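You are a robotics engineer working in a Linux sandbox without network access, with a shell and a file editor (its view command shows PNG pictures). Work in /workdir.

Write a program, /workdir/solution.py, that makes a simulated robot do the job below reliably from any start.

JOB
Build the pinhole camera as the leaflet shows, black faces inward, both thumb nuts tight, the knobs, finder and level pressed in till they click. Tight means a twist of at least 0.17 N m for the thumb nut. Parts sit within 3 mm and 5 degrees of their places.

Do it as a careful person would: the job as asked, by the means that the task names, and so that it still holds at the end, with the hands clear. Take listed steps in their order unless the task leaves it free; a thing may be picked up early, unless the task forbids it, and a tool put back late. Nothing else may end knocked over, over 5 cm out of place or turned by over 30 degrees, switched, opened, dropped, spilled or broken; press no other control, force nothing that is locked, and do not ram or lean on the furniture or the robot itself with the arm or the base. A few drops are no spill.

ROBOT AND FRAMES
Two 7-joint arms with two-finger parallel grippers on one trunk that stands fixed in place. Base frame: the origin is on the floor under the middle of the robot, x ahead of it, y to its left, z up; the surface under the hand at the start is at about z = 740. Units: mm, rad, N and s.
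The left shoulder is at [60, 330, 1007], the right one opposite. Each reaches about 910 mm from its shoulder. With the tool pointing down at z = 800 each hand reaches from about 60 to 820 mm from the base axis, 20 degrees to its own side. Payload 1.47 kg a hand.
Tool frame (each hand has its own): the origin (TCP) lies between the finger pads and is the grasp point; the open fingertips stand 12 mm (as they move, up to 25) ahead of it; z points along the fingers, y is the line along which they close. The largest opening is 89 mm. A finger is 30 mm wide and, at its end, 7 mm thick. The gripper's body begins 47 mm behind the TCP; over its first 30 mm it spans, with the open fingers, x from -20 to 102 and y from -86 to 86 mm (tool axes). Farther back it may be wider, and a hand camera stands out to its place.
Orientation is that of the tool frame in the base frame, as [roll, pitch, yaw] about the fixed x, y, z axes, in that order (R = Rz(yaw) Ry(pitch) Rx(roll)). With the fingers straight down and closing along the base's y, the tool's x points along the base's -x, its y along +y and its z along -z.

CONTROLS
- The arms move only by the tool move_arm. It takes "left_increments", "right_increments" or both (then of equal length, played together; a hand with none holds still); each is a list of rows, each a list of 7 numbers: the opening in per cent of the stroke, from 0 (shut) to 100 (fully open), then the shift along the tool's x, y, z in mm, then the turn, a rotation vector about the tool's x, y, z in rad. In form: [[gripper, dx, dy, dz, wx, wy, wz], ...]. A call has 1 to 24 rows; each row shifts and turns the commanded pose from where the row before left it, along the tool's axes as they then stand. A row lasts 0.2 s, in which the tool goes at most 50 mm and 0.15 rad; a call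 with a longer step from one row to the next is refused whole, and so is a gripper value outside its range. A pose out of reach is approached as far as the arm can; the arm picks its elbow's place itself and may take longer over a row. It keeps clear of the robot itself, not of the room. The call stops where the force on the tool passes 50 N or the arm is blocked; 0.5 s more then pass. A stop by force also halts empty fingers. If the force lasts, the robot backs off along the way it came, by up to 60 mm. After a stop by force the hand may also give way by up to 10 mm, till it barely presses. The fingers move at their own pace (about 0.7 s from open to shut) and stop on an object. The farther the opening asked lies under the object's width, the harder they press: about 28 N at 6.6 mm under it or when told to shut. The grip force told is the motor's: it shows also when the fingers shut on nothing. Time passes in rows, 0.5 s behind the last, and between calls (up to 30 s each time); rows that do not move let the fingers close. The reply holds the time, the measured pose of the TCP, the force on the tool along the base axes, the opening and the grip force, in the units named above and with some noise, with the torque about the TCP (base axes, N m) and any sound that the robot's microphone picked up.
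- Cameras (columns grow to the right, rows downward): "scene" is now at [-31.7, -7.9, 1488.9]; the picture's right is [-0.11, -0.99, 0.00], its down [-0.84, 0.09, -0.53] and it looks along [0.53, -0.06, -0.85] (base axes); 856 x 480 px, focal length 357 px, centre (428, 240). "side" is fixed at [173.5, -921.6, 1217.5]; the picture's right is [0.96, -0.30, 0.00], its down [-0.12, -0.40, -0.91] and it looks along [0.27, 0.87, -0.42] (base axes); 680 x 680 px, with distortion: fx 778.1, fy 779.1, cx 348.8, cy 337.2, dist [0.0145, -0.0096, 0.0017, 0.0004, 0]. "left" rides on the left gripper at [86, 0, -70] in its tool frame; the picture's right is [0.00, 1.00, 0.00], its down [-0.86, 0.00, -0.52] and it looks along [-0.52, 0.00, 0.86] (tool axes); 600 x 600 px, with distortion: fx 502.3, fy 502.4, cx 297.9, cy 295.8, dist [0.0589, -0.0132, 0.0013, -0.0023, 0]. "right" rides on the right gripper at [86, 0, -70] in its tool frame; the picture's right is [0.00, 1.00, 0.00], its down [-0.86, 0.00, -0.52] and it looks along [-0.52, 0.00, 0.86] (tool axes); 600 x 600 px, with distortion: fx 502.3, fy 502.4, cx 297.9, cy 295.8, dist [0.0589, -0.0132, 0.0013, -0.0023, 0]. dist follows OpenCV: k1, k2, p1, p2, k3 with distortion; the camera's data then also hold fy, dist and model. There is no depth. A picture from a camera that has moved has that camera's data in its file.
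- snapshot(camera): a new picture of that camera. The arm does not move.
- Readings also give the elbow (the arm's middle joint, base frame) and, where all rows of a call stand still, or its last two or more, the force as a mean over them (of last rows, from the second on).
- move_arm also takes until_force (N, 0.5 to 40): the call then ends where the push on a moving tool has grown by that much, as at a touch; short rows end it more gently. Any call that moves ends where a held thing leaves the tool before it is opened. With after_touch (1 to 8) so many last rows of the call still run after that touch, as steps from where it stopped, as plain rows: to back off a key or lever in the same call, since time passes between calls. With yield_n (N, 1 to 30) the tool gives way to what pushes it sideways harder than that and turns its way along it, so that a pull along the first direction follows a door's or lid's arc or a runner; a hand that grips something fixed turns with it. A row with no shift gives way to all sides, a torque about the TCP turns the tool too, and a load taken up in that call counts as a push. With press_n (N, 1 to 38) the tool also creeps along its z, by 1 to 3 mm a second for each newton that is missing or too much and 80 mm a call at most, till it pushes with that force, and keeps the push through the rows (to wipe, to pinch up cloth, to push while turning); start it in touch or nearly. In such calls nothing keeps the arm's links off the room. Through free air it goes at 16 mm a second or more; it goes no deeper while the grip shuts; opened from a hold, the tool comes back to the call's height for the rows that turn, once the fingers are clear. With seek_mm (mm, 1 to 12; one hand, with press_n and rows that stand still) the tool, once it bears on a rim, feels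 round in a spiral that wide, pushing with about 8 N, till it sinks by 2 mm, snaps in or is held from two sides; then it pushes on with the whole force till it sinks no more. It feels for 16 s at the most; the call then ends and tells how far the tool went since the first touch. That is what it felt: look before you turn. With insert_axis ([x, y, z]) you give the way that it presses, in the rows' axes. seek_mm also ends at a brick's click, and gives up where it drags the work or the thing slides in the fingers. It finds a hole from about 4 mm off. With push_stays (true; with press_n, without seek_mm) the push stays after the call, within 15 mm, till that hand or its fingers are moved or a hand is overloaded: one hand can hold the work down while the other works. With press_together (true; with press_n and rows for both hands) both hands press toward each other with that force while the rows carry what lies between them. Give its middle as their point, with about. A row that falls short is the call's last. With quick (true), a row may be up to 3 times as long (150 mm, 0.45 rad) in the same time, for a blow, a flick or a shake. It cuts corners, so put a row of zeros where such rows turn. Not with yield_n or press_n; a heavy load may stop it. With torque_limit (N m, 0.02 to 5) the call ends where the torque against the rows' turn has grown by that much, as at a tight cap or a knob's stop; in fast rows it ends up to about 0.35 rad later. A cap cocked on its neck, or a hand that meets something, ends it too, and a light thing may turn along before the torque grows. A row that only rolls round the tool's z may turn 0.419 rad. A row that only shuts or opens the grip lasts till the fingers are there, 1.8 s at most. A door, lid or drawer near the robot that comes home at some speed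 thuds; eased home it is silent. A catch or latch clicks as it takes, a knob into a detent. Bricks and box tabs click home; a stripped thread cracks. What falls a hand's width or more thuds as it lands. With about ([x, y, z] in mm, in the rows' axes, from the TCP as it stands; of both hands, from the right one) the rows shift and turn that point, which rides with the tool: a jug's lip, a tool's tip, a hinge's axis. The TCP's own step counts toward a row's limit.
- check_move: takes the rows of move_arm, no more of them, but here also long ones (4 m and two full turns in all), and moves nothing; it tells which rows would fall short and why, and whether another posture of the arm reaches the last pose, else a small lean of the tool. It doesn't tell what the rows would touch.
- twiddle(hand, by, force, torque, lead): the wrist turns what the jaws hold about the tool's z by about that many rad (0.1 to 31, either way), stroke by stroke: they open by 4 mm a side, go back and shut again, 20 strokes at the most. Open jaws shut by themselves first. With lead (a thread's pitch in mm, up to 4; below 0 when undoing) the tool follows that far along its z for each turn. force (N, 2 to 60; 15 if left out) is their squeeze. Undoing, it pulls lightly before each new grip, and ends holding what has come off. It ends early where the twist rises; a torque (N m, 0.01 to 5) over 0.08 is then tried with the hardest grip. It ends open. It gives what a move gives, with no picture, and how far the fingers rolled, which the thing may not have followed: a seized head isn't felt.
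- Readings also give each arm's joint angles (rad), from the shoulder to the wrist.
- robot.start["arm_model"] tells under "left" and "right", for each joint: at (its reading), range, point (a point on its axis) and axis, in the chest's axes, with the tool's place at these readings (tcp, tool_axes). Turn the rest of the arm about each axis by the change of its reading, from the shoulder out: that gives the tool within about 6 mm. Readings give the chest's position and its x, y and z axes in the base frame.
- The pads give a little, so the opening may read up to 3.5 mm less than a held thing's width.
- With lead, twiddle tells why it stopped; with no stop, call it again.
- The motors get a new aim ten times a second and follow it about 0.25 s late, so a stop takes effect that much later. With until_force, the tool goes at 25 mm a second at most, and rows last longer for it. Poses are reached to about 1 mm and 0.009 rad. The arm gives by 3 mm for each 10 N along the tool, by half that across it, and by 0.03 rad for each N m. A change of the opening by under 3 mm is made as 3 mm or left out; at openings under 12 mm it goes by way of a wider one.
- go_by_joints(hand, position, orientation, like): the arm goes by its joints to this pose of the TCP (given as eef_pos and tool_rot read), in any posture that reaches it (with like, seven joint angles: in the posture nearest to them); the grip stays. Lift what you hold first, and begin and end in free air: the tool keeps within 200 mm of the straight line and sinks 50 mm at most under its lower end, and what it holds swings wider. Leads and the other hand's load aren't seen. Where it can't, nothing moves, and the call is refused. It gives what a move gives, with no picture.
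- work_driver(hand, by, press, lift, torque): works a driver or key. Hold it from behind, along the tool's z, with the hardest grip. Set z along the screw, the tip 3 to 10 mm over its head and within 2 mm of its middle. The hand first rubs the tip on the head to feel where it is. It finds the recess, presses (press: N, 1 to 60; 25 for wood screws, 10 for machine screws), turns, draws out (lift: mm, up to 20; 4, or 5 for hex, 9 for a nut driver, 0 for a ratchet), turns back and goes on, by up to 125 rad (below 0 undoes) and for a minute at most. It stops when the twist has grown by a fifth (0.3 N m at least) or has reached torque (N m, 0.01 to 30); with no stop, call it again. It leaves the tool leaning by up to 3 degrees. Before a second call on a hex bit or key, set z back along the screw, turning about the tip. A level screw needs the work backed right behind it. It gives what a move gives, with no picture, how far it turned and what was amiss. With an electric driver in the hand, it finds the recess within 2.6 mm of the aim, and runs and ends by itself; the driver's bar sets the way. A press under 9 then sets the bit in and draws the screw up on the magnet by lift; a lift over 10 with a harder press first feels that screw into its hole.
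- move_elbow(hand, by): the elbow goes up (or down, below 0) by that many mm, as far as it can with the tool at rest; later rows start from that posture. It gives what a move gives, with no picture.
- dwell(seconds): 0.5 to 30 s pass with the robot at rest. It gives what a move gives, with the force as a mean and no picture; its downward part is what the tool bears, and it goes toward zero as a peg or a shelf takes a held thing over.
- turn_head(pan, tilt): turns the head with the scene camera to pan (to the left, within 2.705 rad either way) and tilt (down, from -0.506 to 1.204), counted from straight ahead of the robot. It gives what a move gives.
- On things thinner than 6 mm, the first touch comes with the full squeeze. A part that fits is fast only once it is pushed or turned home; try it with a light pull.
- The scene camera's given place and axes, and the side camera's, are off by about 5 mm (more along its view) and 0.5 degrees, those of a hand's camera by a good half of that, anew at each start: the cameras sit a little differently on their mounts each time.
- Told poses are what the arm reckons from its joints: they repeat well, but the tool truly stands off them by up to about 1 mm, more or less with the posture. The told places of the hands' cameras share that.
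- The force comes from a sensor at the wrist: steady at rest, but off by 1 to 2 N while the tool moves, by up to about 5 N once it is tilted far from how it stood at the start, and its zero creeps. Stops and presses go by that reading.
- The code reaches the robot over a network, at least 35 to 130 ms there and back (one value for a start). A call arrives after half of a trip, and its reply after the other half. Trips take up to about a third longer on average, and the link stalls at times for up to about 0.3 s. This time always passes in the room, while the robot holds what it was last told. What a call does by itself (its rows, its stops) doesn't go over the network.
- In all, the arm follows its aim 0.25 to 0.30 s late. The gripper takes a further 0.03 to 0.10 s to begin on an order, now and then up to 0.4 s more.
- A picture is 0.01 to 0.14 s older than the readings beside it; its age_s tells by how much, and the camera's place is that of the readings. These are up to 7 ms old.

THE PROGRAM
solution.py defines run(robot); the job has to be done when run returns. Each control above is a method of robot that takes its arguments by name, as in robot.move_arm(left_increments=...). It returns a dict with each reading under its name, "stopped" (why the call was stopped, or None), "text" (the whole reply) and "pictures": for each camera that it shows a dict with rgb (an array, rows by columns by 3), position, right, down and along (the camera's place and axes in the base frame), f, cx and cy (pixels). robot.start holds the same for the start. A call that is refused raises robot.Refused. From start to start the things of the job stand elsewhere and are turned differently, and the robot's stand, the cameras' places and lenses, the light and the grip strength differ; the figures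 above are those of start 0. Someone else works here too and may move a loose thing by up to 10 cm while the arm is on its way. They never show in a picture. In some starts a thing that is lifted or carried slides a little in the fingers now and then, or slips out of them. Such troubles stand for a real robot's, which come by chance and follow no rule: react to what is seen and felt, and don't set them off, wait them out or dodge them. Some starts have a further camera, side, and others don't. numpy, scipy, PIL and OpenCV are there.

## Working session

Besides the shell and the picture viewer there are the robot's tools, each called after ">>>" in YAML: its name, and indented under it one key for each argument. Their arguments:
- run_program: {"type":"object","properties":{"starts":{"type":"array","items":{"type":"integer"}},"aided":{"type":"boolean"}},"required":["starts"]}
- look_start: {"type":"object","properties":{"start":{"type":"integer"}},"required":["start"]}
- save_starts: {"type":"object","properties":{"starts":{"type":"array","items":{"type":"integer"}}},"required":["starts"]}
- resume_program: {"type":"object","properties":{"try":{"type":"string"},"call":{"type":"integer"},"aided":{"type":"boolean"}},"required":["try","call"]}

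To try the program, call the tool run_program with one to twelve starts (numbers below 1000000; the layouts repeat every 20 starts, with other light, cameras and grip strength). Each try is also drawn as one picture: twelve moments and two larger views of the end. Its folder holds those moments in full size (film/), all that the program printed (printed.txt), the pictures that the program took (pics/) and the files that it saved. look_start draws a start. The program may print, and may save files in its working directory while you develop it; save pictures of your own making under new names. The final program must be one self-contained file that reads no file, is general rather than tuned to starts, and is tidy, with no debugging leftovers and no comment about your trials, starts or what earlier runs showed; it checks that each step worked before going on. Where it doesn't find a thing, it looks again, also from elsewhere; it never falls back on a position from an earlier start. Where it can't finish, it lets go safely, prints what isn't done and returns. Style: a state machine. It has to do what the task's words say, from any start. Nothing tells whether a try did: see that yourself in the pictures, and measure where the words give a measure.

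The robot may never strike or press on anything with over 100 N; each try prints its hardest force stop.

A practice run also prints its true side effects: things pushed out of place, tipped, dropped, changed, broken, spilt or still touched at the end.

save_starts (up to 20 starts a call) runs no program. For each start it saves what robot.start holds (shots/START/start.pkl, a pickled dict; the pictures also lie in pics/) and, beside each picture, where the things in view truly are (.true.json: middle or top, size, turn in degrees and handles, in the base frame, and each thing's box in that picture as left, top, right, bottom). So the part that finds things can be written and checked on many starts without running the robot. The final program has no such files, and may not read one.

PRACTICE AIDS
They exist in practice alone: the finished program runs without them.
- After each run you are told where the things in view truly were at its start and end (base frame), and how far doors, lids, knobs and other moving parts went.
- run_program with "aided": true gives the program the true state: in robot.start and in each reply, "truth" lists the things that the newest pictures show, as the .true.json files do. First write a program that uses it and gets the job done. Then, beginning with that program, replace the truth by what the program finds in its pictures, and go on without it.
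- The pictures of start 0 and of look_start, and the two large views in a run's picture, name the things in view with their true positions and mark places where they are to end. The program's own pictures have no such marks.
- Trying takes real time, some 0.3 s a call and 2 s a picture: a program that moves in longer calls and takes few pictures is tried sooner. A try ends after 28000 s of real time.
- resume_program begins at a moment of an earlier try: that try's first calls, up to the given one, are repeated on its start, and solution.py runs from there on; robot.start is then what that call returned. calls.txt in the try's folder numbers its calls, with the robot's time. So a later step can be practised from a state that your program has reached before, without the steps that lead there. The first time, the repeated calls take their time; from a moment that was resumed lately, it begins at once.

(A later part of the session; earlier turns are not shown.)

View /workdir/v/a.png

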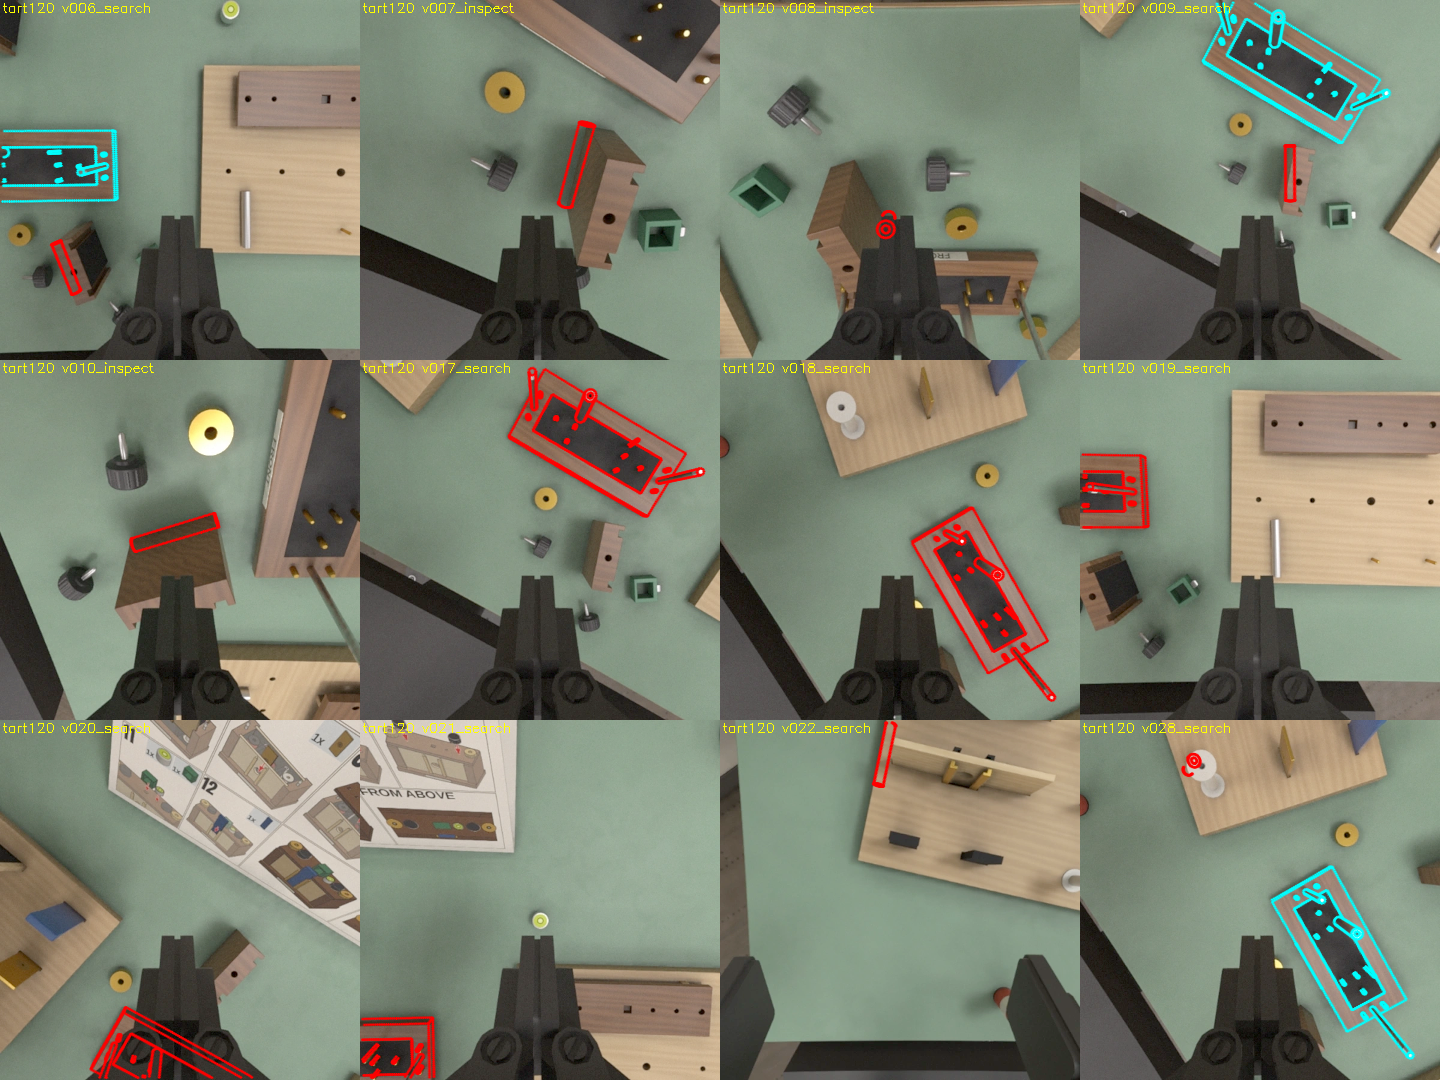

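```bash
cd /workdir/dev; ls; wc -l p*.py; cat p09_plan.py
```

```text
Tf.pkl
Tt.pkl
base_fit.pkl
build.py
c1.py
c2.py
c3.py
c4.py
colours.py
d1.py
d2.py
dbg.py
ds.py
e1.py
e2.py
ed.py
ex1.py
ex2.py
ex3.py
ex4.py
ex5.py
ex6.py
exlib.py
g1.py
g2.py
g3.py
g4.py
g5.py
g6.py
g7.py
gmm.py
lg.sh
lib0.py
ls.sh
m1.py
m2.py
m3.py
m4.py
m5.py
m6.py
mounts.pkl
mounts0.pkl
off.py
old1
old10
old2
old3
old4
old5
old6
old7
old9
p00_head.py
p01_geom.py
p02_shape.py
p03_parts.py
p04_view.py
p05_find.py
p06_arm.py
p07_route.py
p08_bench.py
p09_plan.py
p10_cell.py
p11_job.py
pv.py
rs.sh
samples.pkl
show.py
st.sh
t1.py
tr1.py
x1.py
    23 p00_head.py
    65 p01_geom.py
   222 p02_shape.py
   226 p03_parts.py
   227 p04_view.py
   355 p05_find.py
   249 p06_arm.py
    68 p07_route.py
   281 p08_bench.py
   319 p09_plan.py
   344 p10_cell.py
   579 p11_job.py
    17 pv.py
  2975 total
# ---------------------------------------------------------------- planning a pick and a place

BACK_OFF, ROOMY, STEEPEST = 45.0, 5.0, math.radians(62)
GAZE = turn(y=-0.545)


class Grasp:
    """The tool's pose G in a part's frame when the jaws are shut on its width. The grasps of a
    family differ only by a shift."""

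    def __init__(self, G, width, cost, family):
        self.G, self.width, self.cost, self.family = G, width, cost, family


def finger_poses(kind, jaw):
    """The tool's poses for a jaw, with their angles: at some depths past each of its aims, and as
    deep as the table allows under a part that lies on it."""
    y, u, up = jaw.frame[:3, 1], jaw.frame[:3, 0], jaw.frame[:3, 2]
    points, radii = hand_balls(round(jaw.width))
    floors = [(-rest[2] * (k, k, 1), kind.shape.lowest(rest)) for rest in kind.rests if abs(rest[2] @ y) < 0.1
              for k in (BOTH if kind.spin != 1 else (1,))]
    for (a, height), angle in grid(jaw.aims, np.radians(range(-165 if kind.spin == 1 else 0, 181, 15))):
        z = math.sin(angle) * u - math.cos(angle) * up
        G = pose(apply(jaw.frame, (a, 0, height)) - tip_at(jaw.width) * z, np.column_stack([cross(y, z), y, z]))
        deepest = [(far - 1.2 - (apply(G, points) @ down + radii).max()) / (z @ down)
                   for down, far in floors if z @ down > 0.45]
        for depth in [depth for depth in deepest if depth < 21] + [2, 4, 6.5, 9, 12, 16, 21]:
            yield G @ shift(z=depth), angle


def closes(shape, G, width):
    """Whether nothing of a part that is wider than width lies between the fingers."""
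    x, y, z = apply(inv(G), shape.points).T
    back = tip_at(width) - z
    return not ((back > 0) & (back < 50) & (np.abs(x) < np.minimum(16, 12 + 0.8 * back))
                & (np.abs(y) > width / 2 + 0.7)).any()


@functools.lru_cache(maxsize=None)
def grasps(kind):
    """The ways to hold a part. A good one covers much of it, near its middle, and goes deep."""
    found, itself = [], Obstacles([(kind.shape, np.eye(4))])
    for jaw in kind.jaws:
        faces = apply(jaw.frame, [(a, 0, z) for u0, u1, z0, z1 in jaw.faces
                                  for a in np.arange(u0 + 0.5, u1) for z in np.arange(z0 + 0.5, z1)])
        points, radii = hand_balls(round(jaw.width + 4))
        reach, tried = tip_at(jaw.width), set()
        for G, angle in finger_poses(kind, jaw):
            cell, local = (angle, *np.round(G[:3, 3] / 1.5)), apply(inv(G), faces)
            back = reach - local[:, 2]
            held = local[(back > 0.5) & (back < 34) & (np.abs(local[:, 0]) < np.minimum(14, 11 + 0.8 * back))]
            span = math.sqrt(held.var(0).sum()) if len(held) > 8 and cell not in tried else 0.0
            tried.add(cell)
            if span > 1.6 and itself.room(apply(G, points), radii, 1.0) > 0.6 and closes(kind.shape, G, jaw.width):
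                lever, deep = norm(cross(kind.shape.middle - G[:3, 3], G[:3, 2])), reach - held[:, 2].min()
                cost = (jaw.cost + 4 / min(span, 6) + 8 / deep + 0.25 * np.clip(11 - deep, 0, 5)
                        + 0.02 * (lever + deep + max(deep - 20, 0)))
                found += [Grasp(G @ turn(z=roll), jaw.width, cost, (jaw.axis, angle, roll)) for roll in (0, math.pi)]
    return found


def tilts(tools):
    return np.arccos(np.clip(-tools[..., 2, 2], -1, 1))


def room_for(poses, gap, obstacles, enough=ROOMY):
    """The least room that the hand has at poses."""
    points, radii = swept(poses, *hand_balls(round(gap)))
    floor = (points[:, 2] - radii).min() - TABLE
    return floor if floor < 0 else min(3 * floor - 1.5, obstacles.room(points, radii, enough))


def backed(tool, *distances):
    return [tool @ shift(z=-distance) for distance in distances]


class Site:
    """Where a part is taken or let go: its pose, the tool's, the opening, and how much too high."""

    def __init__(self, part, tool, gap, early):
        self.part, self.tool, self.gap, self.early = part, tool, gap, early


def opening(tool, width, obstacles):
    """Ways to come at a part: the opening, no height, and the cost of the tightness."""
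    shut = room_for([tool], width, obstacles)
    for spare, cost in ((16, 0.0), (10, 0.4), (6, 1.2)):
        gap = min(max(width + spare, 13), STROKE)
        room = shut if shut < 1 else min(shut, room_for(backed(tool, 0, 12, 26, BACK_OFF), gap, obstacles))
        if room >= 1:
            yield gap, 0.0, cost + 2.5 * (1 / room - 1 / ROOMY)


def letting_go(tool, width, obstacles, fall):
    """Ways to let a part go: the opening, the height over its seat, and their cost."""
    gap = max(width + 6, 13)
    for early in np.linspace(0, fall, 1 + math.ceil(fall / 2)):
        high = raised(tool, early)
        room = room_for([high], width, obstacles)
        if room >= 0.9:
            room = min(room, room_for([raised(high, 12), raised(high, 30)], width, obstacles),
                       room_for(backed(high, 0, 12, 30), gap, obstacles))
        if room >= 0.9:
            yield gap, early, 0.15 * early + 2 * (1 / room - 1 / ROOMY)
            if room > 2.5:
                return


class Sites:
    """The poses that a part has, or may get if a fall is given, and how the arms can serve them.
    steepest limits the lean of the fingers, and askew the slope of the line along which they close."""

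    def __init__(self, poses, solids, fall=None, costs=0.0, steepest=STEEPEST, askew=0.3):
        self.poses, self.obstacles, self.fall, self.costs = np.array(poses), Obstacles(solids), fall, costs
        self.steepest, self.askew, self.strains, self.ways = steepest, askew, {}, {}

    def leaning(self, grasp):
        tools = self.poses @ grasp.G
        askew = np.abs(tools[:, 2, 1])
        fair = (tilts(tools) < self.steepest) & (askew < self.askew)
        flat = np.maximum(tilts(tools @ GAZE) - 0.8, 0) * (self.fall is not None)
        return np.where(fair, 2.5 * tilts(tools) ** 2 + 4 * flat ** 2 + 6 * askew + self.costs, np.inf)

    def strain(self, arm, grasp):
        """For each pose, how awkward the arm stands; the same for all grasps of a family."""
        if (arm, grasp.family) not in self.strains:
            self.strains[arm, grasp.family] = costs = self.leaning(grasp)
            fair = np.flatnonzero(np.isfinite(costs))
            tools = self.poses[fair] @ grasp.G
            Q, strain = arm.chain.solve(np.concatenate([tools, raised(tools, 90)]), arm.q)
            for k, q, cost in zip(fair, Q, strain.reshape(2, -1).max(0)):
                free = np.isfinite(cost) and self.obstacles.room(*arm.chain.forearm(q)) > 10
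                costs[k] += cost + 0.1 * abs(q[6] - arm.q[6]) if free else np.inf
        return self.strains[arm, grasp.family]

    def way(self, grasp, k):
        if (grasp, k) not in self.ways:
            tool = self.poses[k] @ grasp.G
            ways = (opening(tool, grasp.width, self.obstacles) if self.fall is None
                    else letting_go(tool, grasp.width, self.obstacles, self.fall))
            self.ways[grasp, k] = min(((cost, Site(self.poses[k], tool, gap, early)) for gap, early, cost in ways),
                                      key=lambda way: way[0], default=(np.inf, None))
        return self.ways[grasp, k]

    def best(self, arm, grasp):
        """The cheapest site for an arm and a grasp, after its cost."""
        strain, best = self.strain(arm, grasp), (np.inf, None)
        for k in np.argsort(strain):
            if strain[k] >= best[0] - 0.1:
                break
            cost, site = self.way(grasp, k)
            best = (cost + strain[k], site) if cost + strain[k] < best[0] else best
        return best


class Plan:
    def __init__(self, arm, grasp, pick, place, cost):
        self.arm, self.grasp, self.pick, self.place, self.cost, self.then = arm, grasp, pick, place, cost, None
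        self.sort = arm, grasp.family, *np.round(pick.tool[:3, 0]), *np.round(place.tool[:3, 0])


def plans(kind, picks, places, arms):
    """Ways to take a part from one of picks to one of places, the cheapest first.

    arms maps each arm to the cost of using it.
    """
    bounds = [(grasp.cost + extra + picks.strain(arm, grasp).min() + places.strain(arm, grasp).min(), arm, grasp)
              for grasp in grasps(kind) if np.isfinite(picks.leaning(grasp).min(initial=np.inf)
                                                       + places.leaning(grasp).min(initial=np.inf))
              for arm, extra in arms.items()]
    waiting = []
    for bound, arm, grasp in sorted(bounds, key=lambda item: item[0]) + [(np.inf, None, None)]:
        waiting.sort(key=lambda plan: plan.cost)
        while waiting and waiting[0].cost < bound + 0.3:
            yield waiting.pop(0)
        if not np.isfinite(bound):
            return
        first, pick = picks.best(arm, grasp)
        second, place = places.best(arm, grasp) if pick else (np.inf, None)
        if place:
            waiting.append(Plan(arm, grasp, pick, place, grasp.cost + arms[arm] + first + second))


def squared(kind, T):
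    """A round part's pose spun about its axis so that its y is level."""
    if kind.spin or abs(T[2, 2]) > 0.995:
        return T
    return T @ turn(z=math.atan2(T[2, 1], T[2, 0]))


def alike(kind, T):
    return [squared(kind, T) @ likeness for likeness in kind.likenesses()]


def free_spots(kind, bench, solids):
    """Three places on the table with room for a part, the handiest first, each with its cost."""
    places = np.array([(x, y, TABLE + 10) for x, y in grid(range(280, 700, 20), range(-460, 461, 20))])
    room = np.min([shape.distance(apply(inv(T), places)) for shape, T in solids]
                  + [margin_in(bench.table, places[:, :2])], 0) - kind.shape.radius
    worth = np.minimum(room, 50) - 0.08 * np.linalg.norm((places[:, :2] - (470, 0)) * (1.5, 0.6), axis=1)
    spots = []
    for k in np.argsort(-worth):
        if len(spots) < 3 and all(norm(places[k] - spot) > 90 for spot, _ in spots):
            spots.append((places[k], 0.03 * (worth.max() - worth[k])))
    return spots


def rests_from(kind, T):
    """The ways in which a part may be put down: those of its kind, and as it lay at pose T."""
    ups = np.array(alike(kind, T))[:, 2, :3]
    lay = max(kind.rests, key=lambda rest: (ups @ rest[2]).max())
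    return [rest for rest in kind.stands if not np.allclose(rest, lay)] + [lay]


def stages(kind, rests, bench, solids):
    """Free places on the table where a part may be put down to be taken anew."""
    obstacles, poses, costs = Obstacles(solids), [], []
    for (spot, cost), rest, yaw in grid(free_spots(kind, bench, solids), rests, np.arange(12) * math.pi / 6):
        spins = (0, math.pi) if kind.spin != 1 and abs(rest[2, 2]) < 0.5 else (0,)
        for R in (rot(yaw * UP) @ rest @ rot(spin * UP) for spin in spins):
            T = pose((*(spot - R @ kind.shape.middle)[:2], TABLE + kind.shape.lowest(R)), R)
            points = apply(T, kind.shape.points[::3])
            if obstacles.room(points, np.zeros(len(points))) > 12:
                poses.append(T)
                costs.append(cost)
    fall = 5.0 if kind.name in ("level", "thumb nut") else 1.0
    return Sites(np.reshape(poses, (-1, 4, 4)), solids, fall, np.array(costs))


def leading_on(kind, stops, goals, arms, limit=np.inf):
    """Adds to the cost of each of stops that of the way on to goals, which must be under limit."""
    again, onward = Sites(stops.poses, stops.obstacles.solids), np.full(len(stops.poses), np.inf)
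    for goal in goals:
        for plan in itertools.islice(plans(kind, again, goal, arms), 150):
            costs = plan.cost - again.best(plan.arm, plan.grasp)[0] + again.strain(plan.arm, plan.grasp)
            for k in np.flatnonzero(costs < np.minimum(onward - 0.5, plan.cost + 3)):
                onward[k] = min(onward[k], costs[k] + again.way(plan.grasp, k)[0])
            if plan.cost > min(limit, onward.min() + 3):
                break
    stops.costs = stops.costs + np.where(onward < limit, onward, np.inf)
    return stops


def servings(kind, sites, arm):
    """The cheaper ways for an arm to serve one of sites: cost, grasp and site, none much like another."""
    ways = {}
    for grasp in sorted(grasps(kind), key=lambda grasp: grasp.cost):
        key = grasp.family, *np.round(apply(grasp.G, (0, 0, tip_at(grasp.width))) / 16)
        if key not in ways and np.isfinite(sites.leaning(grasp).min()):
            cost, site = sites.best(arm, grasp)
            if site:
                ways[key] = cost + grasp.cost, grasp, site
    return sorted(ways.values(), key=lambda way: way[0])[:40]


def meeting(kind, giver, give, taker, take):
    """A pose in the air for a part in which both arms hold it easily, or None."""
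    across = unit(give.G[:3, 2] - take.G[:3, 2] - (give.G - take.G)[:3, 3] / 250)
    other = unit(cross(across, np.eye(3)[np.abs(across).argmin()]))
    frame = pose(kind.shape.middle, np.column_stack([other, across, cross(other, across)]))
    poses = np.array([shift(450, 0, TABLE + 230) @ turn(z=yaw + math.pi * (giver.side > 0)) @ turn(y=pitch) @ inv(frame)
                      for yaw, pitch in grid((0, -0.5, 0.5), np.arange(12) * math.pi / 6)])
    costs = sum(arm.chain.solve(poses @ grasp.G, arm.q)[1] + tilts(poses @ grasp.G) ** 2
                for arm, grasp in ((giver, give), (taker, take)))
    return poses[costs.argmin()] if costs.min() < 8 else None


def handovers(kind, picks, seats, arms):
    """Plans by which one hand takes a part and gives it to the other, which goes on by plan.then."""
    pairs = [(first[0] + second[0], giver, first, taker, second) for giver, taker in itertools.permutations(arms)
             for first, second in grid(servings(kind, picks, giver), servings(kind, seats, taker))]
    for cost, giver, (_, give, pick), taker, (_, take, seat) in sorted(pairs, key=lambda pair: pair[0])[:1500]:
        hand = Obstacles([(hand_shape(round(give.width + 12)), give.G)])
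        if hand.room(*swept(backed(take.G, 0, BACK_OFF), *hand_balls(round(take.width + 16)))) > 12:
            part = meeting(kind, giver, give, taker, take)
            if part is not None:
                plan = Plan(giver, give, pick, Site(part, part @ give.G, give.width + 12, 0.0), cost)
                plan.then = Plan(taker, take, Site(part, part @ take.G, take.width + 16, 0.0), seat, cost)
                yield plan


def strokes_from(thing, bench, obstacles):
    """The strokes along which a part can slide, those that end most in the open first."""
    points, centre = apply(thing.T, thing.kind.shape.points), apply(thing.T, thing.kind.shape.centroid)
    upper = points[points[:, 2] > points[:, 2].min() + 1.5][::3]
    tight, found = obstacles.room(upper, np.zeros(len(upper)), 1.5) - 0.7, []
    for bearing, far in grid(np.arange(24) * math.pi / 12, (35, 60, 100)):
        stroke = far * rot(bearing * UP)[:, 0]
        passed, end = np.vstack([upper + share * stroke for share in np.linspace(0.1, 1, 10)]), centre + stroke
        if (obstacles.room(passed, np.zeros(len(passed)), 2.0) > tight and margin_in(bench.table, end[:2]) > 50
                and bench.floor(end[:2]) == bench.floor(centre[:2])):
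            found.append((0.12 * far - obstacles.room(end[None] + 70 * UP, np.zeros(1), 70.0), stroke))
    return [stroke for _, stroke in sorted(found, key=lambda item: item[0])]


def shoves(thing, bench, arms, dragging):
    """Ways to move a part into the open with shut fingers, which are set behind it or, for dragging,
    on top of it: the arm, the tool's pose and the stroke."""
    obstacles, (tips, radii) = Obstacles(bench.solids(thing)), hand_balls(0)
    centre = apply(thing.T, thing.kind.shape.centroid)
    for stroke in strokes_from(thing, bench, obstacles):
        frame, tools = pose(centre * (1, 1, 0), rot(math.atan2(stroke[1], stroke[0]) * UP)), []
        points = apply(inv(frame) @ thing.T, thing.kind.shape.points)
        back, top = points[np.abs(points[:, 1]) < 14, 0].min() - 4, points[:, 2].max()
        floor = bench.floor(apply(frame, (back - 7, 0, 0))[:2])
        for lean, toward, spin in grid((0, 0.3, 0.55), np.arange(4) * QUARTER, np.arange(4) * QUARTER):
            T = turn(z=toward) @ turn(y=lean) @ turn(z=spin) @ pose(rotation=DOWN)
            ends = apply(T, tips[radii == 0])
            low = ends[ends[:, 2] < ends[:, 2].min() + (0.5 if dragging else max(top - floor, 1))]
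            place = (points[points[:, 2] > top - 0.5].mean(0) - low.mean(0) if dragging
                     else (back - low[:, 0].max(), -low[:, 1].mean(), floor - low[:, 2].min()))
            tool = frame @ pose(place) @ T
            path = [raised(tool, 25)] + [pose(share * stroke + 2.5 * UP) @ tool for share in np.linspace(0, 1, 7)]
            if (lean or not toward) and room_for(path, 0, obstacles) > 1.5:
                tools.append(tool)
        for arm in arms if tools and (dragging or floor < top - 1) else ():
            costs = arm.chain.solve(tools, arm.q)[1] + 4 * tilts(np.array(tools))
            if costs.min() < 5:
                yield arm, tools[costs.argmin()], stroke
```

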